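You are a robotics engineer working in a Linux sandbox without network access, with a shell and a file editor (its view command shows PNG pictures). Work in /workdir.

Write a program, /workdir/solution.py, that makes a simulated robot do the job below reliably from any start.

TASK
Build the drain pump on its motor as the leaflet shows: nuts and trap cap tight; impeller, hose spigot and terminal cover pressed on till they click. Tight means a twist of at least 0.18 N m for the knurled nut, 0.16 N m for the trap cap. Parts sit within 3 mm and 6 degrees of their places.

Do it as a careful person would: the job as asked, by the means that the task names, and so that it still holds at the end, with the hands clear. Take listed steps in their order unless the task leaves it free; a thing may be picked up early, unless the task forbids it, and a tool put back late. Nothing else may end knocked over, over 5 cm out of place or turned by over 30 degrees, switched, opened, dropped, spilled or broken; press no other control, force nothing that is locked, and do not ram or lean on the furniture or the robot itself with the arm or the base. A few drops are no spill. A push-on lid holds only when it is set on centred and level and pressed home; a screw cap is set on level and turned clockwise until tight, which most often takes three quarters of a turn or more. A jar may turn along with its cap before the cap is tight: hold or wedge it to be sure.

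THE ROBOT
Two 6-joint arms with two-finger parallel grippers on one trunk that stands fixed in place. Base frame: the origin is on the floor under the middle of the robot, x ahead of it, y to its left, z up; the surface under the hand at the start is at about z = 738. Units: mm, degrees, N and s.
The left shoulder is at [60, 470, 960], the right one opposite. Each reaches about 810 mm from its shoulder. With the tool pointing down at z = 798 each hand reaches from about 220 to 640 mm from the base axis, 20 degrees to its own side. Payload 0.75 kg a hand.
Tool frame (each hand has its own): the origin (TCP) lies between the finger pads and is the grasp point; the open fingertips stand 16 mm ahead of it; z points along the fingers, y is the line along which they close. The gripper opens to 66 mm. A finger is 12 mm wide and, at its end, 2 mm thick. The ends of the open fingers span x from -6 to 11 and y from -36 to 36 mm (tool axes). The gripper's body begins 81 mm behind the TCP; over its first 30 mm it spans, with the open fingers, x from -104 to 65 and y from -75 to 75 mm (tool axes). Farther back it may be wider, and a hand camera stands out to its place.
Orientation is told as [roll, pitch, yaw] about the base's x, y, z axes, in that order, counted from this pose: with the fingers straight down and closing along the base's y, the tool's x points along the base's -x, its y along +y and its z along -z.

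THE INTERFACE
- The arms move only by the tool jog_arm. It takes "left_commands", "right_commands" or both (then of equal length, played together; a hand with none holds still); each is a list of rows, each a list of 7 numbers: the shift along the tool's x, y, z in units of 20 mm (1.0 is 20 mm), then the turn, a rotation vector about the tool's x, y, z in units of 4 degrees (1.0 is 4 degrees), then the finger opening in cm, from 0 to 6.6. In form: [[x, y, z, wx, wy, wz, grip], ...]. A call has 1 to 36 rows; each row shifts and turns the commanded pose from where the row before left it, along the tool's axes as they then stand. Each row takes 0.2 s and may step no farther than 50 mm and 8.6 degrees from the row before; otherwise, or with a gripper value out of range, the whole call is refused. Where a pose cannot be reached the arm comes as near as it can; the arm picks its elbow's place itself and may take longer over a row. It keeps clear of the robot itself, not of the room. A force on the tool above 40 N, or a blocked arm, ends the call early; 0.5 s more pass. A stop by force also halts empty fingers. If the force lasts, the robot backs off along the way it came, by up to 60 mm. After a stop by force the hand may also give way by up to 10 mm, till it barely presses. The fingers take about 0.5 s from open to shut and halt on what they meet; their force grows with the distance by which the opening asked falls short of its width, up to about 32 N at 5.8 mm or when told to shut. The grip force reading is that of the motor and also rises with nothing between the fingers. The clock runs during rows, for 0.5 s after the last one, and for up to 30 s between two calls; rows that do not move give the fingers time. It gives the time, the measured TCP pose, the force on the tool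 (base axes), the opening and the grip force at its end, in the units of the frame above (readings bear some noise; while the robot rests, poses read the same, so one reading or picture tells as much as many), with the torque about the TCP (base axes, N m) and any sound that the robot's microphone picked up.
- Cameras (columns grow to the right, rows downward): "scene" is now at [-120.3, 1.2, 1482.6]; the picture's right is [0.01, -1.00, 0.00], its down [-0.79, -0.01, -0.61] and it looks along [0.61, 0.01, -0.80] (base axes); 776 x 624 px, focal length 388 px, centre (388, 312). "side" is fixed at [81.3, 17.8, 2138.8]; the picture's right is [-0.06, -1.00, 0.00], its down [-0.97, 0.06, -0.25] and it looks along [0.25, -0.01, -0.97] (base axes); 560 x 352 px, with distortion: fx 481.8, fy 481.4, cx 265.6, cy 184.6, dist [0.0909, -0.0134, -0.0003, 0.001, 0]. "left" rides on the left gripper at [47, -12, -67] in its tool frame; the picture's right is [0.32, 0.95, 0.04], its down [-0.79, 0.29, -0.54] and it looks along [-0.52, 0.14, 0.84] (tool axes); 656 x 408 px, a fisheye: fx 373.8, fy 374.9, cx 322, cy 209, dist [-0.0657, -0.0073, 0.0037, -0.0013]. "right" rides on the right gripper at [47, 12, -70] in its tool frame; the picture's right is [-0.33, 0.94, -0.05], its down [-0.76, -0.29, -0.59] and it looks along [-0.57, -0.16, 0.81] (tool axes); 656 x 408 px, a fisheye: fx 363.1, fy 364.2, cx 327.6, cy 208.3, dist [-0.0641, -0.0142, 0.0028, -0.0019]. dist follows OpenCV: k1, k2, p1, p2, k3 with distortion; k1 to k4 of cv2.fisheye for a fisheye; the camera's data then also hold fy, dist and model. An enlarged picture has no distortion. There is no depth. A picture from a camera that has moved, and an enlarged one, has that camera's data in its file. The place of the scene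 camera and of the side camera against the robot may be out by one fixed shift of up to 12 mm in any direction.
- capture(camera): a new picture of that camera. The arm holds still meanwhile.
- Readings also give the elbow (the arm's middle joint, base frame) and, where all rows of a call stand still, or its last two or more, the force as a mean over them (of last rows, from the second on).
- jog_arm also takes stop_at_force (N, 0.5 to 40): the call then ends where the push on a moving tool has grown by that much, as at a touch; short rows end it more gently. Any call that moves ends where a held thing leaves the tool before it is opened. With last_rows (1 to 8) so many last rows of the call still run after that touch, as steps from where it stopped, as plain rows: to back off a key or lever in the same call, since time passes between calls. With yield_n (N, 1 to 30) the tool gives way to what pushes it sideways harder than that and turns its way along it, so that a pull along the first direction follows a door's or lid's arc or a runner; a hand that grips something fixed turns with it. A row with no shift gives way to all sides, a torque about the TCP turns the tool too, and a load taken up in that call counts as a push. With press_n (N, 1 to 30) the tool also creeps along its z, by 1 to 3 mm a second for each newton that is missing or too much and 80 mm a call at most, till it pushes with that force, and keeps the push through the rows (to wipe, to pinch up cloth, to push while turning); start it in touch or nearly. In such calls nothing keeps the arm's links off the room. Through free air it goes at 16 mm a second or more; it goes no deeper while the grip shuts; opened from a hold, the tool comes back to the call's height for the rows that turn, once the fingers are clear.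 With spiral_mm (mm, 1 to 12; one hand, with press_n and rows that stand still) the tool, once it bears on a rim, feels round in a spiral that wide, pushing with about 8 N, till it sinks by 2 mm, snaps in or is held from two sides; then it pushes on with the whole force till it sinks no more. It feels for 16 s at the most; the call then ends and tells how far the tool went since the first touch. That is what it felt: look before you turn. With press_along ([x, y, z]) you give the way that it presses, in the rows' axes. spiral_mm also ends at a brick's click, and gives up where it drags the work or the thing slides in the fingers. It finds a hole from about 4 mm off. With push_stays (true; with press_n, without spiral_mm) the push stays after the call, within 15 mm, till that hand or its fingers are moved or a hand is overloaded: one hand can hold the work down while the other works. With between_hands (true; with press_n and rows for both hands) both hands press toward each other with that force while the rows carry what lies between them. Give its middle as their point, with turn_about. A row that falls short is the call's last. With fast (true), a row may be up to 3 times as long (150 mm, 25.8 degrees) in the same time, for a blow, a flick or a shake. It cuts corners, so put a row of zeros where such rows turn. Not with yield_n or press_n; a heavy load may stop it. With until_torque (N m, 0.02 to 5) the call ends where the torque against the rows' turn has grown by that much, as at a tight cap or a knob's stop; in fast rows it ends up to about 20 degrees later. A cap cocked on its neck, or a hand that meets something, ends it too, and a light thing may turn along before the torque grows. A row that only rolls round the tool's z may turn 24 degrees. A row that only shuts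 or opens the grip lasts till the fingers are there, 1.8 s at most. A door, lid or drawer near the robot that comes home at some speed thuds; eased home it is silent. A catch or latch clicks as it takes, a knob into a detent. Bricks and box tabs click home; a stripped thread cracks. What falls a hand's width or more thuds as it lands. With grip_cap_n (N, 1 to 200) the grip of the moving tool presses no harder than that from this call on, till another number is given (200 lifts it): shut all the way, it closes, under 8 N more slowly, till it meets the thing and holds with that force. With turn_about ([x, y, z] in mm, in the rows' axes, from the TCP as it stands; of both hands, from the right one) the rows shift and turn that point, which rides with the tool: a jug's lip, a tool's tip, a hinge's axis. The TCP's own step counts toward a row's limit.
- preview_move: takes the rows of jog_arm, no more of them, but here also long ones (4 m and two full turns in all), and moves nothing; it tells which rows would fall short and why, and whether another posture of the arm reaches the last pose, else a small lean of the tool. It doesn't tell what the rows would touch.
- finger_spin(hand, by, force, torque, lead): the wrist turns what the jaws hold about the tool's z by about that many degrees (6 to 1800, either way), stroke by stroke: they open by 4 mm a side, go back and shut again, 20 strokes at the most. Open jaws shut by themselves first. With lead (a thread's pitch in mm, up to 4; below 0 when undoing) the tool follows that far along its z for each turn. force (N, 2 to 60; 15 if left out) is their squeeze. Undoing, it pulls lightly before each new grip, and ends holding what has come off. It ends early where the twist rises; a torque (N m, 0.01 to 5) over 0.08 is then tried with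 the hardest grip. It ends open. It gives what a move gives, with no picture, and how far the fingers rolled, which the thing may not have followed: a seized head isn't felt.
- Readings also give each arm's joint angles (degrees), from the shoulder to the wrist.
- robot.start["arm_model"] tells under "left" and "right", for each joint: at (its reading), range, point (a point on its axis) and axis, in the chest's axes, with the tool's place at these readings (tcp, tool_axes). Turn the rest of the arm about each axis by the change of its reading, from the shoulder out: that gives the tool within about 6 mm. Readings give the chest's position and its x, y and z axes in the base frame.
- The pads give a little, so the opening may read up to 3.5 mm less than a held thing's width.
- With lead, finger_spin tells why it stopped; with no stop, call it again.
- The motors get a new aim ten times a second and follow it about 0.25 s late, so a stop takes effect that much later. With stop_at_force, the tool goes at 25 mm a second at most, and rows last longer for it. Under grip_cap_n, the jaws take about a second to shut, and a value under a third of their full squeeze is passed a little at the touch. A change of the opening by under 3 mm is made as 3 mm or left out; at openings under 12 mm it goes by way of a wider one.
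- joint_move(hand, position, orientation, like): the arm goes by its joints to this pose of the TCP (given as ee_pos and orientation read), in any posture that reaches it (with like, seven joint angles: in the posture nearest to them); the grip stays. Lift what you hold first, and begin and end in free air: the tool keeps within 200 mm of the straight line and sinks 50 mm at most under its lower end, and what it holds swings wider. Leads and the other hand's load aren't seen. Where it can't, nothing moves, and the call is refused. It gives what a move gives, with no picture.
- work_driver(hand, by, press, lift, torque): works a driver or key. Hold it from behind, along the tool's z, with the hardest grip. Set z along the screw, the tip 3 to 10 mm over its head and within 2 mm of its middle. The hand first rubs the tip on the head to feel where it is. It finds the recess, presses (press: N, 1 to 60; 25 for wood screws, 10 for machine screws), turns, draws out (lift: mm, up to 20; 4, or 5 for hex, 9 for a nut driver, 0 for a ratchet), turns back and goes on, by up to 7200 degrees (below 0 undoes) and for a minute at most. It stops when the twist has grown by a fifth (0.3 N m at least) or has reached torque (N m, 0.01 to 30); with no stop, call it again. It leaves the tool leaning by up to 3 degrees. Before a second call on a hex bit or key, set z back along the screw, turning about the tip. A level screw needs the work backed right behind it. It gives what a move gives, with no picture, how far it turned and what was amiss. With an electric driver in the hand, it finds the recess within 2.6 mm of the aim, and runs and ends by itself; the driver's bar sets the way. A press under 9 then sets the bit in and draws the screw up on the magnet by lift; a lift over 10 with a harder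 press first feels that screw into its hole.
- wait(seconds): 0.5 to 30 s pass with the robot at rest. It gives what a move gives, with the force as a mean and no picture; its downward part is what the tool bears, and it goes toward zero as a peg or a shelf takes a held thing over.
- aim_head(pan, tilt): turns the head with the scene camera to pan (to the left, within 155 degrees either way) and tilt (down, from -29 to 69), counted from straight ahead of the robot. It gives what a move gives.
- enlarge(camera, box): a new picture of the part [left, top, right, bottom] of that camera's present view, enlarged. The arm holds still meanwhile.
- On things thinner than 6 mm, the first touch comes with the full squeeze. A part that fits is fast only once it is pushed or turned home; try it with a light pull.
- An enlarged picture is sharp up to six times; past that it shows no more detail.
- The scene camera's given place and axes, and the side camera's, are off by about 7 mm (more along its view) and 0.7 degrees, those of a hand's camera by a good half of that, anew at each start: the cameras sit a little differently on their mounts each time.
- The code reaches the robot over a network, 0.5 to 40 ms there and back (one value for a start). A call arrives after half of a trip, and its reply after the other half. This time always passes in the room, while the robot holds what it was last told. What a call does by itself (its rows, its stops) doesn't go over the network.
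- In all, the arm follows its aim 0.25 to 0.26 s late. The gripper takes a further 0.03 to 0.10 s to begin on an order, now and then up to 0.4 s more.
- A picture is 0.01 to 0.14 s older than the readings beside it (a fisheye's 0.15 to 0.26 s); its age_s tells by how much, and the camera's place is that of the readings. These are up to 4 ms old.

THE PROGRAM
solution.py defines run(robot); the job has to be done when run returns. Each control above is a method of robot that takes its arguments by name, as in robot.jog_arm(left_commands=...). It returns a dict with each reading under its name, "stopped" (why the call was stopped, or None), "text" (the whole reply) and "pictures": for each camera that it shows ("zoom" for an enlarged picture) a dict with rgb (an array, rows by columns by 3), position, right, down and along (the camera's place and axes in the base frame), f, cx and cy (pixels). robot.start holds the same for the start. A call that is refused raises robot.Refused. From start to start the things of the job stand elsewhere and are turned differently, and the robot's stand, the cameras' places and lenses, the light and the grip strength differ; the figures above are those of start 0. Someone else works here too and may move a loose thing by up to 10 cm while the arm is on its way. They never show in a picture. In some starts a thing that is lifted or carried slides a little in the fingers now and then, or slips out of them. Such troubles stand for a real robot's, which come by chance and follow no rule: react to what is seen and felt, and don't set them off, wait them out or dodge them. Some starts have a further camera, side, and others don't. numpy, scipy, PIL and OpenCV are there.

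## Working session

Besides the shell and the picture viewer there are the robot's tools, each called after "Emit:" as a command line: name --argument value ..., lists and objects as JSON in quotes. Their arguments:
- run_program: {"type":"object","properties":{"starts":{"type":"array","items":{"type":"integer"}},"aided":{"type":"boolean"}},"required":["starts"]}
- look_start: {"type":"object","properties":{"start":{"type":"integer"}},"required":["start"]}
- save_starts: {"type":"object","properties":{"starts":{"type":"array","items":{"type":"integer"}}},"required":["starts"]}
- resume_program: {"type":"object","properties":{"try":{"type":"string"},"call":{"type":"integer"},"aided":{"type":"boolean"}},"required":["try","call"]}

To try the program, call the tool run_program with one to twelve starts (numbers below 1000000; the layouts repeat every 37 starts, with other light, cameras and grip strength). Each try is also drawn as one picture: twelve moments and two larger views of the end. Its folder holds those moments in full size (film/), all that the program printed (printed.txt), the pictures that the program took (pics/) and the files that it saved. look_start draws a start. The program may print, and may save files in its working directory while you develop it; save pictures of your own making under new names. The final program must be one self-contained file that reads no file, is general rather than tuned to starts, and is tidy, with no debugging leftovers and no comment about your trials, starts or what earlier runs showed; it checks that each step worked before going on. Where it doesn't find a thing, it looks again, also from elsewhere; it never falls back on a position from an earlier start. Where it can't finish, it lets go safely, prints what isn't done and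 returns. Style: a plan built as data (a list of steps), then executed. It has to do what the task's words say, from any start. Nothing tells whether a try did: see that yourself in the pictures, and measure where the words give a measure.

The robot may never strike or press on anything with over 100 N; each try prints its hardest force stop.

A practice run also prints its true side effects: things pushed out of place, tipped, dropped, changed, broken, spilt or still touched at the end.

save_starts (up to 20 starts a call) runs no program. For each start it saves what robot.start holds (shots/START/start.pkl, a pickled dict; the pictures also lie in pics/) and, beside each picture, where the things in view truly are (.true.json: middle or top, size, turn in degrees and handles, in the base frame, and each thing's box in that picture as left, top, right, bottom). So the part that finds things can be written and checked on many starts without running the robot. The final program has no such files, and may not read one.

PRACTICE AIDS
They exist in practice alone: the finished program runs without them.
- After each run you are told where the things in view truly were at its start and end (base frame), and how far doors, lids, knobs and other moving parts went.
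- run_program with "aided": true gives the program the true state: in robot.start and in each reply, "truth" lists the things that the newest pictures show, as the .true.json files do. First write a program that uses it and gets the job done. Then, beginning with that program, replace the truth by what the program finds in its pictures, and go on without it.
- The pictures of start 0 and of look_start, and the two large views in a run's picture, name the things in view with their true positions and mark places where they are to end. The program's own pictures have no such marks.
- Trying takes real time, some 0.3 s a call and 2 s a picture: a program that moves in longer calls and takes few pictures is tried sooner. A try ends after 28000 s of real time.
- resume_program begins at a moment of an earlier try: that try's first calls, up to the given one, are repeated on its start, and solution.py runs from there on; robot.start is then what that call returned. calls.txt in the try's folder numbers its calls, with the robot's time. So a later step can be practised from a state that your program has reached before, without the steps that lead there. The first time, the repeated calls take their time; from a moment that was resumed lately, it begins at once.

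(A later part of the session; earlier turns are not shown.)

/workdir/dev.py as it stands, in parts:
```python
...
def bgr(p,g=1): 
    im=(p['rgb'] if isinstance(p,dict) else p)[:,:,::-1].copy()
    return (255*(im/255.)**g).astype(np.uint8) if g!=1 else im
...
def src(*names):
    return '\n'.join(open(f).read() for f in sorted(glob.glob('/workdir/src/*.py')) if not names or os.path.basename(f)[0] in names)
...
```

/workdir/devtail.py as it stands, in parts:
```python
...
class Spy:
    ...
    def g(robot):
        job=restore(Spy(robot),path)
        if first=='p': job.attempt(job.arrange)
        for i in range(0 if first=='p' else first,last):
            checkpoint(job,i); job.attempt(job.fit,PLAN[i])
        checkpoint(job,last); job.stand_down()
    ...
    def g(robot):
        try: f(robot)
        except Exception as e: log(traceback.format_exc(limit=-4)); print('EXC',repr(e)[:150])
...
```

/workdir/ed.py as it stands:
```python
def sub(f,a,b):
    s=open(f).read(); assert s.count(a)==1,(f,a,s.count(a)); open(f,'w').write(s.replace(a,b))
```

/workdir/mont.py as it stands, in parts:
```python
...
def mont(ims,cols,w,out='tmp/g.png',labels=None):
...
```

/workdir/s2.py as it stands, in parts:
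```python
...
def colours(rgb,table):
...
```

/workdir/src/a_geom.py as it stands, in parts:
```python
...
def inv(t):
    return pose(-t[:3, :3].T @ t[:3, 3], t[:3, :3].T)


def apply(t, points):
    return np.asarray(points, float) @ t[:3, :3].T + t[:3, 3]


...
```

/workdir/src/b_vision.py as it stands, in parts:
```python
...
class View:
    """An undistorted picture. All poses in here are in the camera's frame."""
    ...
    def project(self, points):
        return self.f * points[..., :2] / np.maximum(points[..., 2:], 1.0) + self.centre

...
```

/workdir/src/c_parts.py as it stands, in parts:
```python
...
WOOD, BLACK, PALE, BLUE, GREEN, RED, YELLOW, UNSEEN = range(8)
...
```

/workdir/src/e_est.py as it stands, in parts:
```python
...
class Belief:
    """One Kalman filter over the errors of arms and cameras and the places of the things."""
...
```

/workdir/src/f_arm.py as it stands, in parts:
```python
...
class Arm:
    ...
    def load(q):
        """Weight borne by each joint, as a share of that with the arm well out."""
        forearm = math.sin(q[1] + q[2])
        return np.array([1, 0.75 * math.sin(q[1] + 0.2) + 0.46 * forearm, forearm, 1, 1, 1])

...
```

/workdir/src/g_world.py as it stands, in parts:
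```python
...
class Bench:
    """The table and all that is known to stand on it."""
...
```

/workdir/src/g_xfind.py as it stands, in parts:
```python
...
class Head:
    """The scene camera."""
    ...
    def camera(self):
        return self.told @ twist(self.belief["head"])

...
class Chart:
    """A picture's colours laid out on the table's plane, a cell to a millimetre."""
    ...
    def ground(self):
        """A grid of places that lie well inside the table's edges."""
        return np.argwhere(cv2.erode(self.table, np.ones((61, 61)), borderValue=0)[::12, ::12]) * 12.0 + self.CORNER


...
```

```bash
cd /workdir && sed -n 1,270p src/i_job.py
```

```text
# ---------------------------------------------------------------- the job

# Heights are those of the part's foot in the motor's frame. The part is lined up at `hover`, meets its
# mate at `entry`, is lowered by hand to `lowered` and is then brought to its seat by the finish.
# leans: the angles to the part's axis at which the hand may hold it.
Step = namedtuple("Step", "part mate site hover entry lowered seat leans finish torque pitch", defaults=(None, 0, 0))
PLAN = [
    Step("magnet rotor", "motor", AXIS, 70, 54, 19, 17, (0, 15, 28), None),
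    Step("shaft seal", "magnet rotor", AXIS, 92, 72, 56, 50.3, (0, 15, 28), None),
    Step("impeller", "magnet rotor", AXIS, 97, 81, 72.5, 71, (0,), "click"),
    Step("gasket ring", "motor", AXIS, 100, 62, 54, 54, (0,), None),
    Step("housing", "motor", AXIS, 97, 79, 54.3, 54.3, (0, 15, 28, 40, 50), None),
    *[Step("knurled nut", "motor", stud, 133, 115, 108.3, 102.3, (0,), "screw", 0.18, 1.0) for stud in STUDS],
    Step("check valve", "housing", OUTLET, 124, 108, 93.5, 92.3, (0, 15, 28), None),
    Step("hose spigot", "housing", OUTLET, 128, 108, 94, 92.3, (0,), "click"),
    Step("coin strainer", "housing", AXIS, 146, 130, 103.3, 102.3, (0, 15, 28), None),
    Step("trap cap", "housing", AXIS, 150, 130, 124.3, 118.3, (0,), "screw", 0.16, 4.0),
    Step("terminal cover", "motor", TERMINALS, 76, 52, 47, 45.7, (0, 12, 20, -12, -20), "click"),
]
STROKE, TRIES = 160, 4


class Job:
    def __init__(self, robot):
        self.robot, self.belief = robot, Belief()
        self.bench = Bench(self.belief)
        self.arms = [Arm(robot, self.belief, side) for side in ("left", "right")]
        self.head, self.planner, self.motor = Head(robot, self.belief), Planner(self.bench, self.arms), self.bench.motor
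        self.parked, self.ruled_out = set(), []

    # ---- moving about

    def load(self, arm):
        return next((thing for thing in self.bench.things if thing.parent is arm), None)

    def park(self, arm):
        if arm not in self.parked:
            arm.follow(self.planner.way(arm, arm.parking, self.load(arm)))
            self.parked.add(arm)

    def travel(self, arm, target):
        for other in self.arms:
            if other is not arm:
                self.park(other)
        self.parked.discard(arm)
        arm.trim *= 0.4
        arm.follow(self.planner.way(arm, target, self.load(arm)))

    def look_at(self, arm, thing, margin=14):
        model = thing.kind.model
        size = math.hypot(model.radius, model.height / 2) + margin
        return arm.look(thing.middle(), np.clip(math.atan(size / norm(thing.middle() - arm.camera()[:3, 3])) / DEG, 17, 33))

    def calibrate(self, arm):
        """Learns the arm's errors from pictures of its fingers and of the motor."""
        for yaw, back, height, lean in ((0, 110, 210, 10), (-65, 90, 200, 10), (-140, 40, 210, 20), (0, 160, 190, 28), (65, 90, 230, 15), (140, 40, 210, 20)):
            place = self.motor.pose()[:3, 3]
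            out = heading(place - arm.shoulder)
            axes = rot(-toward(out + 90 * DEG) * lean * DEG) @ rot(Z * (out + yaw * DEG)) @ FINGERS_DOWN
            self.travel(arm, arm.raised(pose(place - back * toward(out), axes), place[2] + height))
            if back == 110:
                self.see_fingers(arm)
            self.bench.see(arm, self.look_at(arm, self.motor), self.motor)

    def see_fingers(self, arm):
        view, fingers = arm.look(apply(arm.pose(), PINCH), 33), finger_edges(arm.width)
        view.free[:] = 1
        fit = view.find(fingers, inv(arm.mount()), spread_about(arm.mount(), 4, 0.3))
        log("fingers", fit.support, untwist(arm.mount() @ fit.pose))  # dev
        if fit.support > 0.6:
            self.belief.update(lambda: inv(arm.mount()), arm.keys[2:], fit, 150)

    # ---- looking for things

    def survey(self):
        for arm in self.arms:
            self.park(arm)
        chart = take_stock(self.bench, self.head, self.head.look(), self.ruled_out)
        self.bench.clutter, self.bench.ground = chart.clutter(), chart.ground()

    def look_down(self, place, height=210):
        """Takes stock with the nearer hand's camera from above this place."""
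        arm = min(self.arms, key=lambda arm: norm((place - arm.shoulder)[:2]))
        place = np.r_[place[:2], self.bench.top]
        self.travel(arm, arm.raised(pose(place, rot(Z * heading(place - arm.shoulder)) @ FINGERS_DOWN), place[2] + height))
        arm.grip(arm.WIDE)
        before = {thing: thing.pose()[:3, 3] for thing in self.bench.things}
        take_stock(self.bench, arm, arm.look(place, 33))
        self.ruled_out += [(thing.kind, foot) for thing, foot in before.items() if thing not in self.bench.things]

    def search(self, kinds):
        """Looks over the table with the hand cameras for as long as a thing of these kinds is missing."""
        for place in [(300, 150), (300, -150), (540, -150), (540, 150), (500, 430), (290, 430), (290, -430), (500, -430)]:
            if any(map(self.bench.missing, kinds)):
                self.look_down(np.array([*place, 0]))

    # ---- taking and setting down

    def take(self, thing, hold, offset=np.eye(4)):
        """Looks at a thing from just above and closes the fingers on it."""
        arm, kind, grasp = hold.arm, thing.kind, offset @ self.planner.grasp(hold)
        width = self.planner.width(kind, hold)
        log("take", kind.name, arm.side, hold.lean, hold.yaw, hold.grip[:])  # dev
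        above = Z * max(28.0, thing.cloud()[:, 2].max() + 14 - apply(thing.pose() @ grasp, 16 * Z)[2])
        self.travel(arm, arm.raised(shifted(thing.pose() @ grasp, above + 8 * Z), 0))
        arm.grip(width + 30)
        if not self.bench.see(arm, self.look_at(arm, thing), thing):
            raise Trouble(f"the {kind.name} is not where it was")
        target = thing.pose() @ grasp
        near = apply(inv(target), self.bench.obstacles(thing))
        arm.opening = next((min(width + gap, arm.WIDE) for gap in (18, 12) if hand_room(near, width + gap) > 4), min(width + 8, arm.WIDE))
        arm.settle(shifted(target, above - 8 * Z), 1.0)
        arm.move(target, 6.0)
        log("  at", untwist(inv(target) @ arm.pose())[:3])  # dev
        arm.grip(width - 3.8 if kind.model is SEAL else 0, kind.squeeze)
        log("  width", arm.width, width, arm.reply[arm.side + "_finger_force"])  # dev
        if abs(arm.width - width + 1) > 5:
            raise Trouble(f"the fingers did not close on the {kind.name}")

    def pick(self, thing, hold):
        arm = hold.arm
        self.take(thing, hold)
        if thing.loose:
            thing.origin = arm.pose(), thing.pose()
        held = inv(arm.pose()) @ thing.pose()
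        held[1, 3] -= apply(held @ self.planner.grasp(hold), PINCH)[1]
        thing.put(arm, arm.pose() @ held, (1.2, 0.5, 1.2), (1.5, 3, 1.5))
        if hold.grip.cant or thing.kind.model is COVER and hold.yaw % 90:
            thing.loosen(2, 6)
        arm.holding = arm.width
        arm.lift(25)

    def check_load(self, arm, view=None):
        """Measures how the part sits in the fingers."""
        thing = self.load(arm)
        view = view or self.look_at(arm, thing, 8)
        for play in (1, 4):
            thing.loosen(play * np.array([0.8, 0.2, 0.8]), play * np.array([0.5, 2, 0.5]))
            if self.bench.see(arm, view, thing):
                log("  held", (inv(arm.pose()) @ thing.pose())[:3, 3], (inv(arm.pose()) @ thing.pose())[:3, 2] / DEG)  # dev
                return
        raise Trouble(f"the {thing.kind.name} is not in the hand as it was")

    def tool_for(self, arm, goal, near):
        """The tool pose, close to `near`, that brings the held part to the goal."""
        thing = self.load(arm)
        held = inv(arm.pose()) @ thing.pose()
        r = (inv(goal) @ near @ held)[:3, :3]
        spin = math.atan2(r[1, 0] - r[0, 1], r[0, 0] + r[1, 1])
        if thing.kind.period:
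            spin -= wrap(spin, thing.kind.period * DEG)
        return goal @ upright((0, 0, 0), spin) @ inv(held)

    def hop(self, thing, remaining, keep_out=None):
        """Moves a part to a better place on the table."""
        pick, goal, place = self.planner.first_hop(thing, remaining, keep_out)
        log("hop", thing.kind.name, thing.middle(), goal[:3, 3], goal[:3, 2], place[1:])  # dev
        arm, near = pick.arm, goal @ self.planner.grasp(place)
        goal = goal @ upright((0, 0, 0), (place.yaw - pick.yaw) * DEG)
        self.pick(thing, pick)
        self.travel(arm, shifted(near, 22 * Z))
        self.check_load(arm)
        target = self.tool_for(arm, goal, near)
        arm.settle(shifted(target, 7 * Z), 1.5)
        arm.move(shifted(target, -1.5 * Z), 2.5)
        where = thing.pose()
        where = turned(where, turn_between(where[:3, 2], goal[:3, 2]), thing.middle())
        arm.relax()
        arm.grip(arm.width + 16)
        self.bench.rest(thing, shifted(where, Z * (goal[2, 3] - where[2, 3])), 2.5, 4)
        arm.lift(thing.cloud()[:, 2].max() - arm.pose()[2, 3] + 30)

    # ---- arranging the bench

    def draw(self, pull):
        """Pulls the motor by its post straight toward the shoulder, the only way in which the arm is stiff."""
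        arm, goal = pull.hold.arm, pull.poses[:16][-1]
        self.motor.loosen((2, 2, 0), (0, 0, 1))
        self.take(self.motor, pull.hold, pull.post)
        foot, start = (self.motor.pose() @ pull.post)[:3, 3], apply(arm.pose(), PINCH)
        way = unit((arm.shoulder - foot) * (1, 1, 0))
        arm.move(shifted(arm.pose(), way * norm((goal @ pull.post)[:3, 3] - foot)), 5.0, 15 * way)
        log("  pulled", apply(arm.pose(), PINCH) - start, (goal @ pull.post)[:3, 3] - foot, arm.reply[arm.side + "_wrist_force"], arm.width, heading(goal[:, 0]) / DEG, heading(self.motor.pose()[:, 0]) / DEG)  # dev
        arm.relax()
        arm.grip(arm.width + 16)
        self.bench.rest(self.motor, shifted(goal, (foot + apply(arm.pose(), PINCH) - start - (goal @ pull.post)[:3, 3]) * (1, 1, 0)), 7, 6)
        arm.lift(75)
        self.survey()
        log("  motor", self.motor.pose()[:3, 3], heading(self.motor.pose()[:, 0]) / DEG)  # dev

    def bring_near(self, steps):
        """Draws the motor within reach for these steps, after moving aside the parts that lie in its way."""
        sites = [step.site for step in steps]
        for _ in range(12):
            if self.planner.shortfall(self.motor.pose(), sites) <= 0:
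                return
            pull = self.planner.pull(sites)
            if pull.in_the_way:
                self.set_aside(min(pull.in_the_way, key=lambda thing: norm(thing.middle() - pull.hold.arm.shoulder)), pull.poses[-1], pull.swept)
            else:
                self.draw(pull)
        raise Trouble("the motor does not come within reach")

    def set_aside(self, thing, motor_pose, swept=()):
        """Moves a part well clear of where the pump is built, if possible within the nearer hand's upright reach."""
        shoulder = min((arm.shoulder for arm in self.arms), key=lambda shoulder: norm(shoulder - motor_pose[:3, 3]))
        ring = [motor_pose[:3, 3] + radius * toward(angle) for radius in (90, 135) for angle in np.arange(0, 6.3, 0.15)]
        self.hop(thing, lambda where: 12 * (norm((where[:3, 3] - shoulder)[:2]) > UPRIGHT_REACH), np.array([*ring, *swept]))

    def make_room(self, steps):
        """Moves the parts that the growing pump would shield from the hands."""
        pump, shielded = [], []
        for step in steps:
            kind = KINDS[step.part]
            for thing in self.bench.things:
                if thing.kind is kind and thing.loose and pump and norm(thing.middle() - self.motor.middle()) < 230:
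                    holds = self.planner.holds(kind, thing.pose(), kind.waist, CARRY_LEANS, np.vstack([self.bench.obstacles(thing), *pump]))
                    if min(holds.values(), default=math.inf) > 7:
                        shielded.append(thing)
            if step.seat + kind.model.height > MOTOR.height:
                pump.append(apply(self.seat(step), kind.model.cloud * self.bench.scale))
        for thing in dict.fromkeys(shielded):
            self.set_aside(thing, self.motor.pose())

    # ---- fetching a part for its seat

    def seat_holds(self, step):
        kind = KINDS[step.part]
        seat = self.seat(step)
        obstacles = self.bench.obstacles(*[thing for thing in self.bench.things if thing.parent is self.bench and thing is not self.motor])
        obstacles = obstacles[(np.hypot(*(obstacles - seat[:3, 3])[:, :2].T) > 34) & (obstacles[:, 2] > seat[2, 3] + kind.pinch.height)]
        yaws = None
        if kind.model is GASKET:
            blade = round(heading((inv(seat) @ self.fitted("impeller").pose())[:3, 0]) / DEG)
            yaws = [blade + between + aside for between in range(45, 360, 90) for aside in (-6, 0, 6)]
        return self.planner.holds(kind, seat, kind.pinch, step.leans, obstacles, yaws)

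    def fitted(self, name):
        return next((thing for thing in self.bench.things if thing.kind.name == name and thing.step), None)

    def seat(self, step, height=None):
        """The pose of the part's foot on its way in, in line with its mate."""
        scale, site, mate = self.bench.scale, np.array([*step.site, 0.0]), self.fitted(step.mate)
        if mate:
            site = apply(inv(self.motor.pose()) @ mate.pose(), scale * (site + Z * (step.entry - mate.step.seat))) / scale
        return self.motor.pose() @ pose(scale * np.r_[site[:2], step.seat if height is None else height])

    def fetch(self, step):
        """Takes a part for this step in a hold that suits its seat. Gives that hold."""
        kind, goals = KINDS[step.part], self.seat_holds(step)
        if not goals:
            raise Trouble(f"the seat of the {kind.name} is out of reach")

        def ways(thing, where):
            picks = self.planner.holds(kind, where, kind.pinch, {hold.lean for hold in goals}, self.bench.obstacles(thing))
            return self.planner.matches(picks, goals, kind.period)

        for _ in range(6):
            loose = [thing for thing in self.bench.things if thing.kind is kind and thing.parent is self.bench]
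            if not loose:
                raise Trouble(f"no {kind.name} in sight")
            direct = [(*way, thing) for thing in loose for way in ways(thing, thing.pose())]
            if direct:
                _, pick, place, thing = min(direct, key=lambda way: way[0])
                self.pick(thing, pick)
                return place
            thing = min(loose, key=lambda thing: min(norm(thing.middle() - hold.arm.shoulder) for hold in goals))
            self.hop(thing, lambda where: min([math.inf] + [way[0] for way in ways(thing, where)]))
```

```bash
cd /workdir && sed -n 270,520p src/i_job.py
```

```text
            self.hop(thing, lambda where: min([math.inf] + [way[0] for way in ways(thing, where)]))
        raise Trouble(f"the {kind.name} could not be brought within reach")

    # ---- fitting

    def see_pump(self, arm, view):
        for play in (0.7, 5):
            self.motor.loosen((play, play, 0), (0, 0, 0.6 * play))
            if any([self.bench.see(arm, view, thing) for thing in (self.fitted("housing"), self.motor) if thing]):
                return
        raise Trouble("the motor is not where it was")

    def gap(self, step, thing):
        """Where a part's foot is against its seat."""
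        return apply(inv(self.seat(step)), thing.pose()[:3, 3])

    def line_up(self, step, hold, height, within):
        """Looks at the held part and at the pump, and brings the part in line at this height."""
        arm = hold.arm
        view = arm.look(self.seat(step, step.entry)[:3, 3], 33)
        self.check_load(arm, view)
        self.see_pump(arm, view)
        target = self.tool_for(arm, self.seat(step, height), self.seat(step) @ self.planner.grasp(hold))
        if arm.pose()[2, 3] > target[2, 3] + 10:
            arm.move(target, 5.0)
        arm.settle(target, within, (inv(arm.pose()) @ self.load(arm).pose())[:3, 3])

    def lower(self, step, arm):
        """Lowers the held part with a light push; False if it catches on its mate."""
        thing = self.load(arm)
        arm.move(self.tool_for(arm, self.seat(step, step.lowered), arm.pose()), 2.0)
        for push in (3, 6, 0):
            short = self.gap(step, thing)[2] / self.bench.scale + step.seat - step.lowered
            log("  lowered", self.gap(step, thing), short)  # dev
            if short < 1.5 or not push:
                return short < 0.5 * min(step.entry - step.lowered, 10)
            arm.press(push)

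    def lay_ring(self, step, hold):
        """Sets the pinched wall of the soft ring against the boss, so that the rest springs round it."""
        arm, target = hold.arm, self.seat(step) @ self.planner.grasp(hold)
        wall, middle = apply(target, WALL_PINCH), (target @ inv(arm.pose()) @ self.load(arm).pose())[:3, 3]
        place = self.seat(step)[:3, 3] - unit((middle - wall) * (1, 1, 0)) * (hold.grip.wall - 0.8) * self.bench.scale
        target = shifted(target, (place - wall) * (1, 1, 0))
        arm.move(shifted(target, 5 * Z), 3.0)
        arm.settle(shifted(target, 4 * Z), 0.7, WALL_PINCH)
        arm.move(target, 1.5)
        log("  ring", apply(arm.pose(), WALL_PINCH) - apply(target, WALL_PINCH))  # dev
        return True

    def insert(self, step, hold):
        arm = hold.arm
        self.travel(arm, arm.raised(self.seat(step, step.hover + 6) @ self.planner.grasp(hold), 0))
        self.line_up(step, hold, step.hover, 1.2)
        arm.sounds = ""
        for _ in range(6):
            self.line_up(step, hold, step.entry + 4, 0.6)
            if self.lay_ring(step, hold) if hold.grip.wall else self.lower(step, arm):
                return
            arm.relax()
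            arm.move(self.tool_for(arm, self.seat(step, step.entry + 8), arm.pose()), 3.0)
        raise Trouble(f"the {step.part} does not go in")

    def click(self, step, arm, thing):
        """Presses harder and harder until the part is heard to snap."""
        for push in range(4, 33, 3):
            if "snap" in arm.sounds:
                return
            arm.press(push)
            log("  push", push, self.gap(step, thing), arm.reply[arm.side + "_wrist_force"])  # dev
        raise Trouble(f"the {step.part} does not click")

    def screw(self, step, arm, thing):
        """Runs the part down stroke by stroke, then turns it in small steps until the wrist feels it tight."""
        thing.put(self.motor, self.seat(step) @ pose(Z * self.gap(step, thing)[2]), (0.6, 0.6, 1.5), (1.5, 1.5, 0.1))
        idle = []
        for stroke in range(12):
            if stroke or arm.aim[5] > 100 * DEG or tilt(arm.pose()) < 174:
                self.regrip(step, arm, thing)
            arm.press(2)
            free = min(360 * (self.gap(step, thing)[2] - 1.3) / step.pitch, STROKE - arm.aim[5] / DEG)
            if free > 20 and thing.kind.model is NUT:
                arm.roll(free)
                idle.append(arm.torque())
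            firm = []
            while arm.aim[5] < (STROKE - 4) * DEG and len(firm) < 14:
                arm.roll(min(3.5 if firm else 14, STROKE - arm.aim[5] / DEG))
                twist_now = arm.torque() - np.median(idle + [0.04, 0.04])
                firm = firm + [twist_now] if twist_now > 0.055 else []
                idle += [] if firm else [arm.torque()]
                if firm: log("  twist", arm.q[5] / DEG, twist_now, apply(inv(self.seat(step)) @ arm.pose(), PINCH))  # dev
                if len(firm) > 1 and np.mean(firm[-2:]) > step.torque + 0.075:
                    return
        raise Trouble(f"the {step.part} does not get tight")

    def regrip(self, step, arm, thing):
        """Opens the fingers, winds the wrist back and takes the part again, in line with its thread."""
        arm.relax()
        arm.grip(arm.width + 8)
        thing.loosen((0.2, 0.2, 1.5 * step.pitch), (0.5, 0.5, 0))
        for within in (2.5, 1.4):
            view = self.look_at(arm, thing, 45)
            self.see_pump(arm, view)
            if not self.bench.see(arm, view, thing):
                raise Trouble(f"the {step.part} is not on its thread")
            tool = turned(arm.pose(), turn_between(arm.pose()[:3, 2], -Z), apply(arm.pose(), PINCH))
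            miss = apply(self.seat(step), Z * (self.gap(step, thing)[2] + thing.kind.pinch.height)) - apply(tool, PINCH)
            log("  regrip", self.gap(step, thing), thing.pose()[:2, 2] / DEG, miss)  # dev
            if norm(miss * (1, 1, 0.55)) > within:
                arm.move(shifted(tool, miss + 3 * Z))
                arm.settle(shifted(tool, miss), 1.0)
            if within > 2:
                arm.roll(-STROKE - arm.aim[5] / DEG)
        arm.grip(0)
        if abs(arm.width + 1 - thing.kind.pinch.width * self.bench.scale) > 3:
            raise Trouble(f"the fingers did not close on the {step.part}")

    def let_go(self, step, arm, thing):
        pinch = thing.kind.pinch
        arm.relax()
        arm.grip(arm.width + (7 if pinch.wall else 13))
        play = 2.5 if pinch.wall else 1.0
        thing.put(self.motor, self.seat(step) @ upright((0, 0, 0), heading((inv(self.seat(step)) @ thing.pose())[:3, 0])), (play, play, 3), 2)
        arm.lift(self.bench.scale * (thing.kind.model.height - pinch.height) + 32 + 20 * bool(pinch.wall), 5.0)

    def inspect(self, step, arm, thing):
        """Looks at the part from two sides; True if it sits on its seat."""
        seen = []
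        for back, yaw in ((0, None), (55, 50 * np.sign(-arm.q[5]))):
            if back:
                out = heading(thing.middle() - arm.shoulder) + yaw * DEG
                self.travel(arm, arm.raised(pose(thing.middle() - back * toward(out), rot(Z * out) @ FINGERS_DOWN), self.crest() + 32))
            arm.grip(arm.WIDE)
            view = self.look_at(arm, thing, 45)
            self.see_pump(arm, view)
            seen.append(self.bench.see(arm, view, thing))
            log("  seated", seen[-1], self.gap(step, thing), tilt(thing.pose()))  # dev
        gap = self.gap(step, thing)
        return any(seen) and norm(gap[:2]) < 2.6 and abs(gap[2]) < 2.4 and tilt(thing.pose()) < 4.5

    def crest(self):
        return max(thing.cloud()[:, 2].max() for thing in self.bench.things if self.motor in (thing, thing.parent))

    def fit(self, step):
        """Carries out one step, taking up a part that an earlier attempt left on its seat."""
        if not self.seat_holds(step):
            self.bring_near(PLAN[PLAN.index(step):])
        thing = next((thing for thing in self.bench.things if thing.parent is self.motor and not thing.step), None)
        if thing:
            holds = self.seat_holds(step)
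            hold = min(holds, key=holds.get)
            (self.take if step.finish == "screw" else self.pick)(thing, hold._replace(yaw=hold.yaw - heading((inv(self.seat(step)) @ thing.pose())[:3, 0]) / DEG))
        else:
            self.search([KINDS[step.part]])
            hold = self.fetch(step)
            thing = self.load(hold.arm)
        if thing.parent is hold.arm:
            self.insert(step, hold)
        if step.finish:
            getattr(self, step.finish)(step, hold.arm, thing)
        self.let_go(step, hold.arm, thing)
        good = self.inspect(step, hold.arm, thing)
        truth_report(self, step)  # dev
        if not good:
            raise Trouble(f"the {step.part} is not on its seat")
        thing.step = step

    # ---- getting going, and going on after trouble

    def prepare(self):
        for arm in self.arms:
            arm.home()
            self.parked.add(arm)
        self.survey()
        for arm in self.arms:
            self.calibrate(arm)
        self.search(KINDS.values())

    def arrange(self):
        self.bring_near(PLAN)
        self.make_room(PLAN)

    def stand_down(self):
        """Puts back what is still held, and parks both hands. Gives the places where they were."""
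        places = []
        for arm in [arm for arm in self.arms if arm not in self.parked]:
            places.append(arm.pose()[:3, 3])
            arm.relax()
            thing = self.load(arm)
            if thing and arm.width > arm.holding - 3.5:
                tool, where = thing.origin
                arm.lift(50, 5.0)
                self.travel(arm, shifted(tool, 20 * Z))
                arm.move(tool, 2.5)
                arm.relax()
                self.bench.rest(thing, where, 3, 4)
            elif thing:
                self.bench.things.remove(thing)
            if thing:
                self.bench.fallen.append(thing.kind)
            if arm.opening < arm.width + 3:
                arm.grip(arm.width + 12)
            arm.lift(50, 6.0)
            self.park(arm)
            arm.home()
        return places

    def attempt(self, action, *arguments):
        """Does something; after trouble it parks, looks where everything is, and tries again."""
        for tries_left in range(TRIES, 0, -1):
            try:
                if tries_left < TRIES:
                    places = self.stand_down()
                    self.survey()
                    for place in places:
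                        self.look_down(place, 170)
                return action(*arguments)
            except (Trouble, self.robot.Refused) as trouble:
                print(f"Trouble: {trouble}.")
                log("TROUBLE", trouble); truth_moves(self)  # dev
        raise Trouble("too many attempts have failed")

    def work(self, plan):
        """Executes the plan. Gives the steps that are not done."""
        left = list(plan)
        try:
            self.attempt(self.prepare)
            checkpoint(self, "p")  # dev
            self.attempt(self.arrange)
            while left:
                checkpoint(self, len(plan) - len(left))  # dev
                self.attempt(self.fit, left[0])
                left.pop(0)
        except Trouble as trouble:
            print(f"Giving up: {trouble}.")
        self.stand_down()
        return left


def run(robot):
    left = Job(robot).work(PLAN)
    print("Not fitted: " + ", ".join(step.part for step in left) if left else "The pump is built.")
```

```bash
cd /workdir; cat mont.py; cat lay.py; cat s4.py; cat dry.py; ls runs | tail -20; ls shots shots/16 shots/16/pics
```

```text
import sys,cv2,numpy as np,glob
def mont(ims,cols,w,out='tmp/g.png',labels=None):
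    L=[]
    for i,im in enumerate(ims):
        if isinstance(im,str):
            lab=im.split('/')[-1]; im=cv2.imread(im)
        else: lab=labels[i] if labels else str(i)
        im=cv2.resize(im,(w,int(round(im.shape[0]*w/im.shape[1]))),interpolation=cv2.INTER_AREA if w<im.shape[1] else cv2.INTER_CUBIC)
        cv2.putText(im,lab,(2,12),0,0.45,(0,0,0),3);cv2.putText(im,lab,(2,12),0,0.45,(0,255,255),1)
        L.append(im)
    h=max(i.shape[0] for i in L)
    L=[np.pad(i,((0,h-i.shape[0]),(0,0),(0,0))) for i in L]
    while len(L)%cols: L.append(np.zeros_like(L[0]))
    cv2.imwrite(out,np.vstack([np.hstack(L[i:i+cols]) for i in range(0,len(L),cols)]))
if __name__=='__main__':
    mont(sys.argv[3:],int(sys.argv[1]),int(sys.argv[2]))
from dev import *
import json
exec(src(*'abcd'))
def truth(s):
    T={}
    for f in glob.glob(f'shots/{s}/pics/*.true.json'):
        J=json.load(open(f))
        for t in (J if isinstance(J,list) else J['things']): T[t['name'],tuple(t.get('centre') or t.get('top'))]=t
    return list(T.values())
if __name__=='__main__':
  L=[]
  for s in range(20):
    im=np.full((330,640,3),255,np.uint8); P=lambda p:(int(320-p[1]/2),int(415-p[0]/2))
    for sg in(1,-1): cv2.circle(im,P((60,470*sg)),280,(200,200,200),1)
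    cv2.line(im,P((181,700)),P((181,-700)),(0,0,0))
    for t in truth(s):
        c=t.get('centre'); n=t['name']; z=t.get('size') or [2*KINDS[n].model.radius]*2
        col=(0,0,255) if 'motor' in n else (0,140,255) if 'block' in n else (255,0,0) if n.replace('pump ','') in KINDS else (0,160,0)
        W=upright([*c[:2],0],t.get('yaw',0)*DEG)
        cv2.polylines(im,[np.array([P(apply(W,(a*z[0]/2,b*z[1]/2,0))) for a,b in((1,1),(1,-1),(-1,-1),(-1,1))])],True,col,2)
        if 'motor' in n:
            for st in STUDS: cv2.circle(im,P(apply(W,(st[0],st[1]+12.5,0))),4,col,-1)
    L.append(im)
  mont(L,4,400)
from dev import *
import time,sys
exec(src(*'abcdefg'))
def show(*a): pass
def log(*a): print(*a)
M=[]
for s in [int(a) for a in sys.argv[1:]]:
    D=load(s); p=D[0]['pic']
    bot=int(pproj(p,(170,0,738))[1]); view=stitched(p,max(bot-315,0),bot,[d['pic'] for d in D if d['tag']=='tile'])
    B=Belief(); b=Bench(B); h=Head(None,B); h.told=view.told
    if len(sys.argv)<5:
        ch=take_stock(b,h,view)
        for k in KINDS.values():
            if b.missing(k): print(k.name,[(tuple(q+ch.CORNER),round(ch.sighting(k,q)[0],2)) for q in ch.blobs(k,30)])
    else: ch=Chart(b,view,h.camera())
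    M.append(np.array([(90,130,160),(0,0,0),(235,235,235),(255,60,0),(0,170,0),(0,0,255),(0,240,255),(120,0,120)],np.uint8)[ch.colours][::-1,::-1].copy())
mont(M,2,700)
from lay import *
import sys,time,types
exec(src())
def show(*a): pass
def log(*a): pass
class R: pass
def make(s,rng=None):
    r=R(); r.start=pickle.load(open(f'shots/{s}/start.pkl','rb')); job=Dry(r); b=job.bench
    T=truth(s)
    if rng:
        S=[t for t in T if t['name'] in KINDS and t['name'] not in('gasket ring','rotor block','trap cap')]
        for t,c in zip(S,rng.permutation([t['centre'] for t in S])): t['centre']=list(c+rng.normal(0,4,3)); t['yaw']=rng.uniform(0,360)
        tru(T,'pump motor')['yaw']+=180*rng.integers(2)+rng.uniform(-8,8); tru(T,'pump housing')['yaw']+=180*rng.integers(2)
        s=rng.uniform(0,99)
    m=tru(T,'pump motor'); sc=m['size'][1]/185
    job.belief.reset('bench',[sc,m['foot_top_z'][0]],[.004,1.5])
    b.ground=np.array(list(itertools.product(range(258,600,12),range(-480,481,12))),float)
    for t in T:
        n=t['name'].replace('pump ','')
        if n not in KINDS: continue
        th=b.motor if n=='motor' else Thing(KINDS[n],b); W=upright([*t['centre'][:2],b.top],t.get('yaw',0)*DEG)
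        if n=='motor': W=W@pose([0,12.5*sc,0])
        else: b.things.append(th)
        if n=='housing': W=W@pose([-5.8*sc,-12.8*sc,0])
        if n=='hose spigot': W=upright([*t['centre'][:2],b.top+16.5*sc],s*77*DEG)@pose([0,0,0],rot(Y*90*DEG))@pose([0,0,-26*sc])
        b.rest(th,W,1.5,1)
    return job
class Dry(Job):
    def pick(self,thing,hold): self.held=thing; self.out.append(hold.arm.side[0].upper()+('%d'%hold.lean if hold.lean else ''))
    def hop(self,thing,remaining,keep_out=None):
        try: pick,goal,place=self.planner.first_hop(thing,remaining,keep_out)
        except Trouble:
            im=draw(self); P=lambda p:(int(320-p[1]/2),int(345-p[0]/2)); ob=self.bench.obstacles(thing)
            cv2.circle(im,P(thing.middle()),6,(0,0,0),-1)
            for p in np.vstack(self.planner.spots(thing,ob)):
                H=self.planner.holds(thing.kind,self.planner.resting(thing,p,np.eye(3)),thing.kind.waist,CARRY_LEANS,ob)
                cv2.circle(im,P(p),2,[(99,99,99),(255,0,255),(0,160,0)][len({h.arm for h in H})],-1)
            F.append(im); self.out.append('picks%d'%len(self.planner.holds(thing.kind,thing.pose(),thing.kind.waist,CARRY_LEANS,ob))); raise
        self.bench.rest(thing,goal@upright((0,0,0),(place.yaw-pick.yaw)*DEG),1,1); self.out.append(pick.arm.side[0]+'%d'%pick.lean)
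    def draw(self,pull):
        m=self.bench.motor; W0=m.pose(); W=pull.poses[-1]
        self.bench.rest(m,W,1,1); self.out.append('PULL%s%d,lean%d,rot%d,c%d'%(pull.hold.arm.side[0],len(pull.poses)*10-10,pull.hold.lean,rotvec(inv(W0)@W)[2]/DEG,pull.cost))
def draw(job):
    im=np.full((260,640,3),255,np.uint8); P=lambda p:(int(320-p[1]/2),int(345-p[0]/2))
    for sg in(1,-1): cv2.circle(im,P((60,470*sg)),280,(200,200,200),1)
    for t in job.bench.things: cv2.polylines(im,[cv2.convexHull(np.array([P(p) for p in t.cloud()]))],True,(0,0,255) if t.kind.name=='motor' else (255,0,0) if t.kind.waist else (0,140,255),2)
    return im
L=[];F=[]
for s in [int(a) for a in sys.argv[1:]] or range(20):
    job=make(s%20,np.random.default_rng(s) if s>19 else None); job.out=[]; t0=time.time()
    try:
        job.bring_near(PLAN); job.make_room(PLAN); L.append(draw(job))
        for step in PLAN:
            job.out.append('|'+step.part.split()[-1][:3])
            try:
                hold=job.fetch(step); th=job.held
            except Trouble as e:
                if 'in sight' not in str(e): job.out.append('!!'+str(e))
                th=next((t for t in job.bench.things if t.loose and t.kind.name==step.part),None)
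                if not th: th=Thing(KINDS[step.part],job.bench); job.bench.things.append(th)
            th.put(job.motor,job.seat(step),1,1); th.step=step
    except Trouble as e: job.out.append('!!'+str(e))
    if len(sys.argv)<9 or '!!' in str(job.out): print(s,'%.0fs'%(time.time()-t0),' '.join(job.out),flush=True)
mont(F,3,500) if F else mont(L,4,400)
023_start2
024_start0
024_start17
025_start17
026_start17
027_start17
028_start17
029_start17
030_start17
031_start17
032_start17
033_start17
034_start17
035_start17
036_start17
037_start17
038_start0
039_start1
039_start10
039_start16
shots:
0
1
10
11
12
13
14
15
16
17
18
19
2
3
4
5
6
7
8
9

shots/16:
pics
start.pkl

shots/16/pics:
000_left.json
000_left.png
000_left.true.json
000_right.json
000_right.png
000_right.true.json
000_scene.json
000_scene.png
000_scene.true.json
000_side.json
000_side.png
000_side.true.json
```

```bash
cd /workdir && python - <<'E'
from mont import *
L=[cv2.imread(f'shots/{s}/pics/000_scene.png')[130:560] for s in range(20)]
mont(L,4,440)
E
cat dev.py; ls runs/039_start16/pics | head -30
```

```text
import pickle,cv2,numpy as np,glob
from mont import mont
np.set_printoptions(precision=2,suppress=True,linewidth=170)
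def load(s,run='004'):
    D=pickle.load(open(f'runs/{run}_start{s}/data.pkl','rb'))
    for d in D:
        if 'pic' in d: d['pic']['rgb']=cv2.imdecode(d['pic']['rgb'],1)
    return D
def bgr(p,g=1): 
    im=(p['rgb'] if isinstance(p,dict) else p)[:,:,::-1].copy()
    return (255*(im/255.)**g).astype(np.uint8) if g!=1 else im
def tru(T,n): return [t for t in T if t['name']==n][0]
def pproj(c,P):
    d=np.array(P)-c['position']; return np.stack([c['cx']+c['f']*d@c['right']/(d@c['along']),c['cy']+c['f']*d@c['down']/(d@c['along'])],-1)
import os
def src(*names):
    return '\n'.join(open(f).read() for f in sorted(glob.glob('/workdir/src/*.py')) if not names or os.path.basename(f)[0] in names)
def overlay(view,items,g=0.6,k=1,crop=None,others=()):
    im=bgr(view.rgb,g)
    U=[view.samples(m,T,others,5/k)[0] for m,T in items]
    o=np.zeros(2)
    if crop and len(U[0]):
        lo=np.maximum(U[0].min(0)-crop,0).astype(int); hi=(U[0].max(0)+crop).astype(int); im=im[lo[1]:hi[1],lo[0]:hi[0]]; o=lo
    im=cv2.resize(im,None,fx=k,fy=k,interpolation=cv2.INTER_CUBIC)
    for uv,c in zip(U,[(0,255,0),(255,0,255),(0,255,255),(255,255,0)]*9):
        for p in (uv-o+0.5)*k-0.5: cv2.circle(im,(int(p[0]*16),int(p[1]*16)),12,c,-1,cv2.LINE_AA,4)
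    return im
000_left.json
000_left.png
000_right.json
000_right.png
000_scene.json
000_scene.png
000_side.json
000_side.png
006_scene.json
006_scene.png
007_zoom.json
007_zoom.png
008_zoom.json
008_zoom.png
009_zoom.json
009_zoom.png
010_zoom.json
010_zoom.png
011_zoom.json
011_zoom.png
012_zoom.json
012_zoom.png
016_zoom.json
016_zoom.png
018_zoom.json
018_zoom.png
022_zoom.json
022_zoom.png
026_zoom.json
026_zoom.png
```

View /workdir/tmp/g.png

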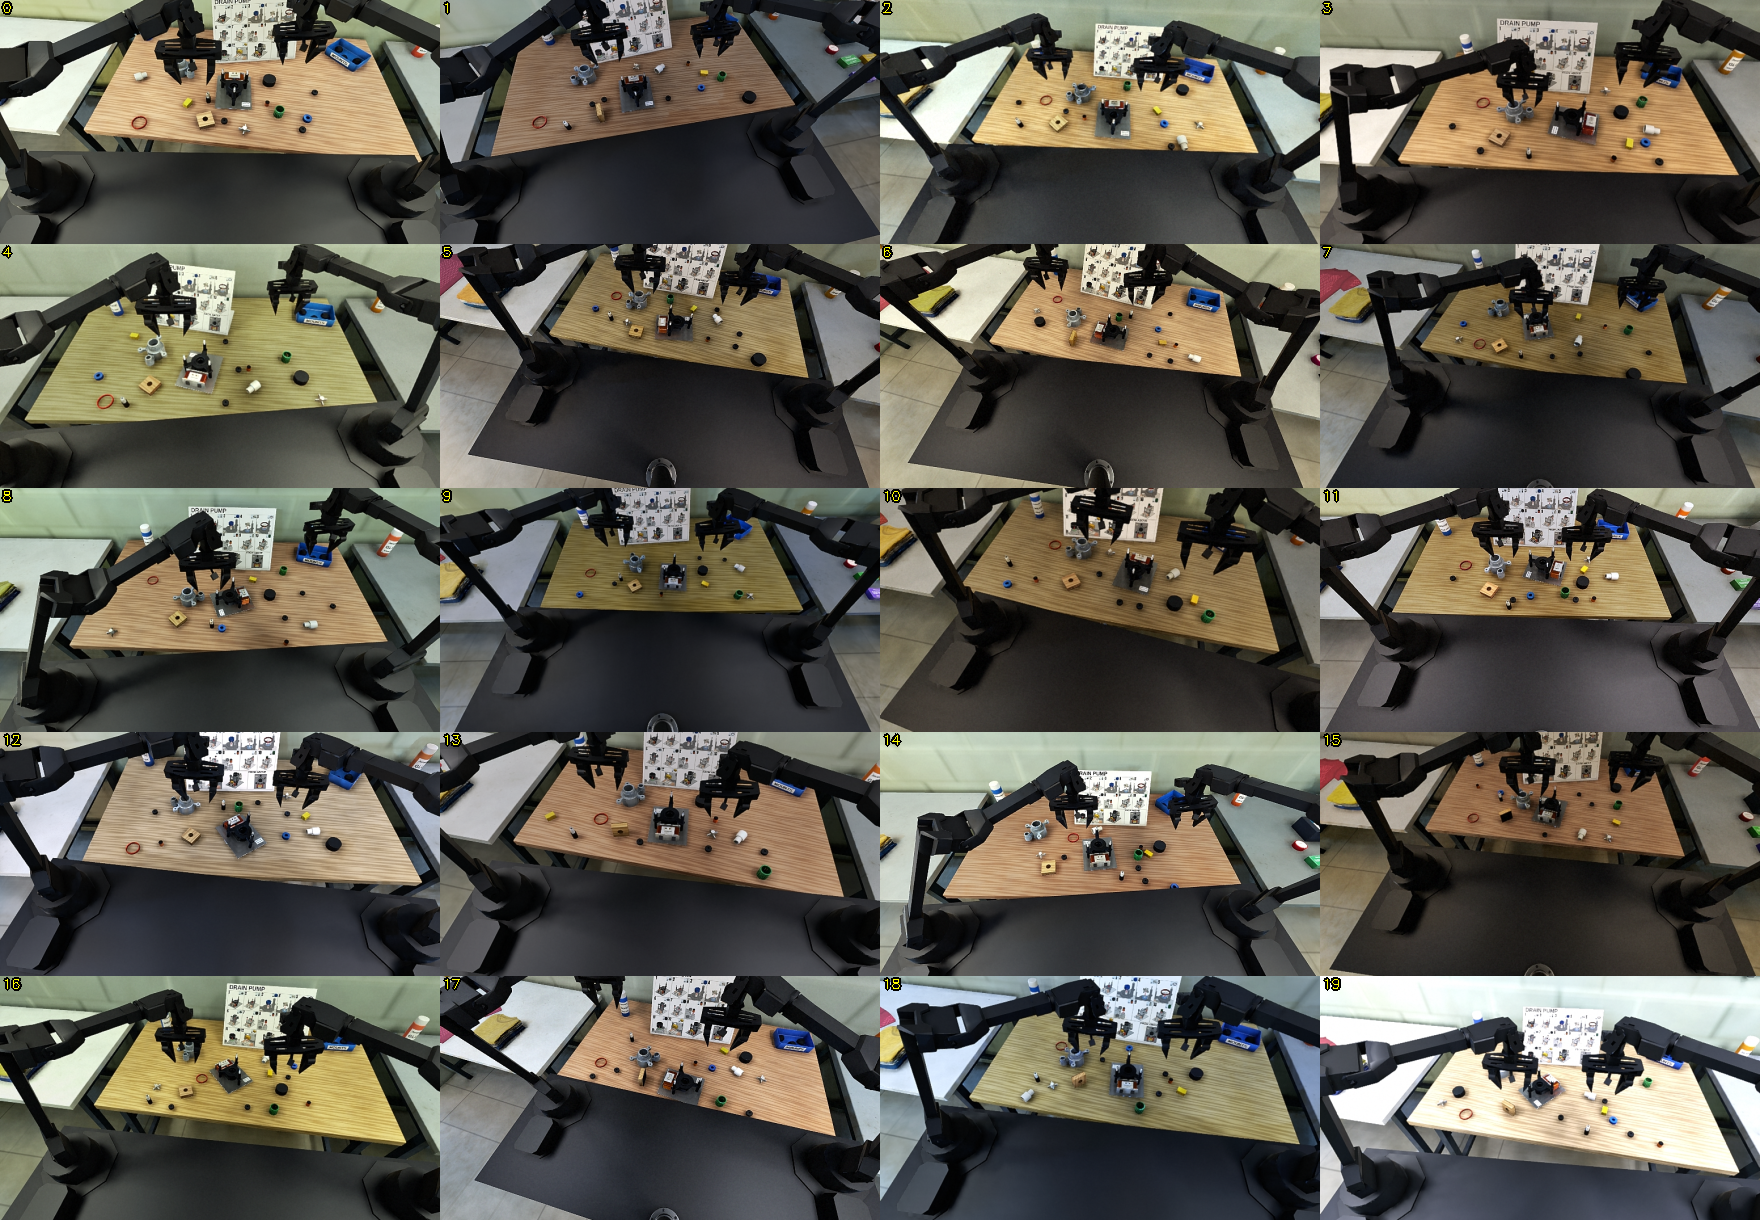

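```bash
cd /workdir && python - <<'E'
from ed import sub
sub('src/g_xfind.py','''        return np.argwhere(cv2.erode(self.table, np.ones((61, 61)), borderValue=0)[::12, ::12]) * 12.0 + self.CORNER
''','''        cells = np.argwhere(cv2.erode(self.table, np.ones((61, 61)), borderValue=0)[::12, ::12]) * 12.0
        # The floor in front of the table may have its colour, but is darker.
        light, columns = cv2.blur(self.light, (9, 9)), np.arange(230, 1330, 8)
        steps = (np.clip(light[12:] - light[:-12], 0, 0.35) - 0.15) * (self.colours[12:] == WOOD)
        for slope in np.linspace(-0.2, 0.2, 81):
            rows = np.clip(np.arange(20, 260, 2)[:, None] + slope * (columns - 780), 0, None).astype(int)
            for row in 26 + 2 * np.flatnonzero(steps[rows, columns].sum(1) > 7):
                cells = cells[cells[:, 0] > row + slope * (cells[:, 1] - 780) + 36]
        return cells + self.CORNER
''')
E
cat ed.py
cat > s5.py <<'E'
from lay import *
exec(src(*'abcdefg'))
def show(*a): pass
def log(*a): pass
M=[]
import time
for s in range(20):
    st=pickle.load(open(f'shots/{s}/start.pkl','rb')); view=View(st['pictures']['scene'])
    B=Belief(); b=Bench(B); h=Head(None,B); h.told=view.told
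    ch=Chart(b,view,h.camera()); t0=time.time(); g=ch.ground()
    im=bgr(view.rgb,.7)
    for p in view.project(apply(inv(h.camera()),np.c_[g,0*g[:,0]+738])): 
        if 0<p[0]<im.shape[1]: im[int(p[1]),int(p[0])]=(255,0,0)
    y=int(view.project(apply(inv(h.camera()),(300,0,738)))[1])
    M.append(im[y-70:y+80,80:-80]); print(s,round(time.time()-t0,2),g[np.abs(g[:,1])<7][:,0].min(),end='; ')
mont(M,3,560)
E
python s5.py
```

```text
def sub(f,a,b):
    s=open(f).read(); assert s.count(a)==1,(f,a,s.count(a)); open(f,'w').write(s.replace(a,b))
0 0.04 306.0; 1 0.04 282.0; 2 0.03 258.0; 3 0.04 270.0; 4 0.04 282.0; 5 0.05 294.0; 6 0.05 282.0; 7 0.05 294.0; 8 0.05 294.0; 9 0.04 282.0; 10 0.05 318.0; 11 0.04 282.0; 12 0.04 282.0; 13 0.04 306.0; 14 0.03 270.0; 15 0.04 354.0; 16 0.04 366.0; 17 0.03 282.0; 18 0.04 294.0; 19 0.03 354.0; 
```

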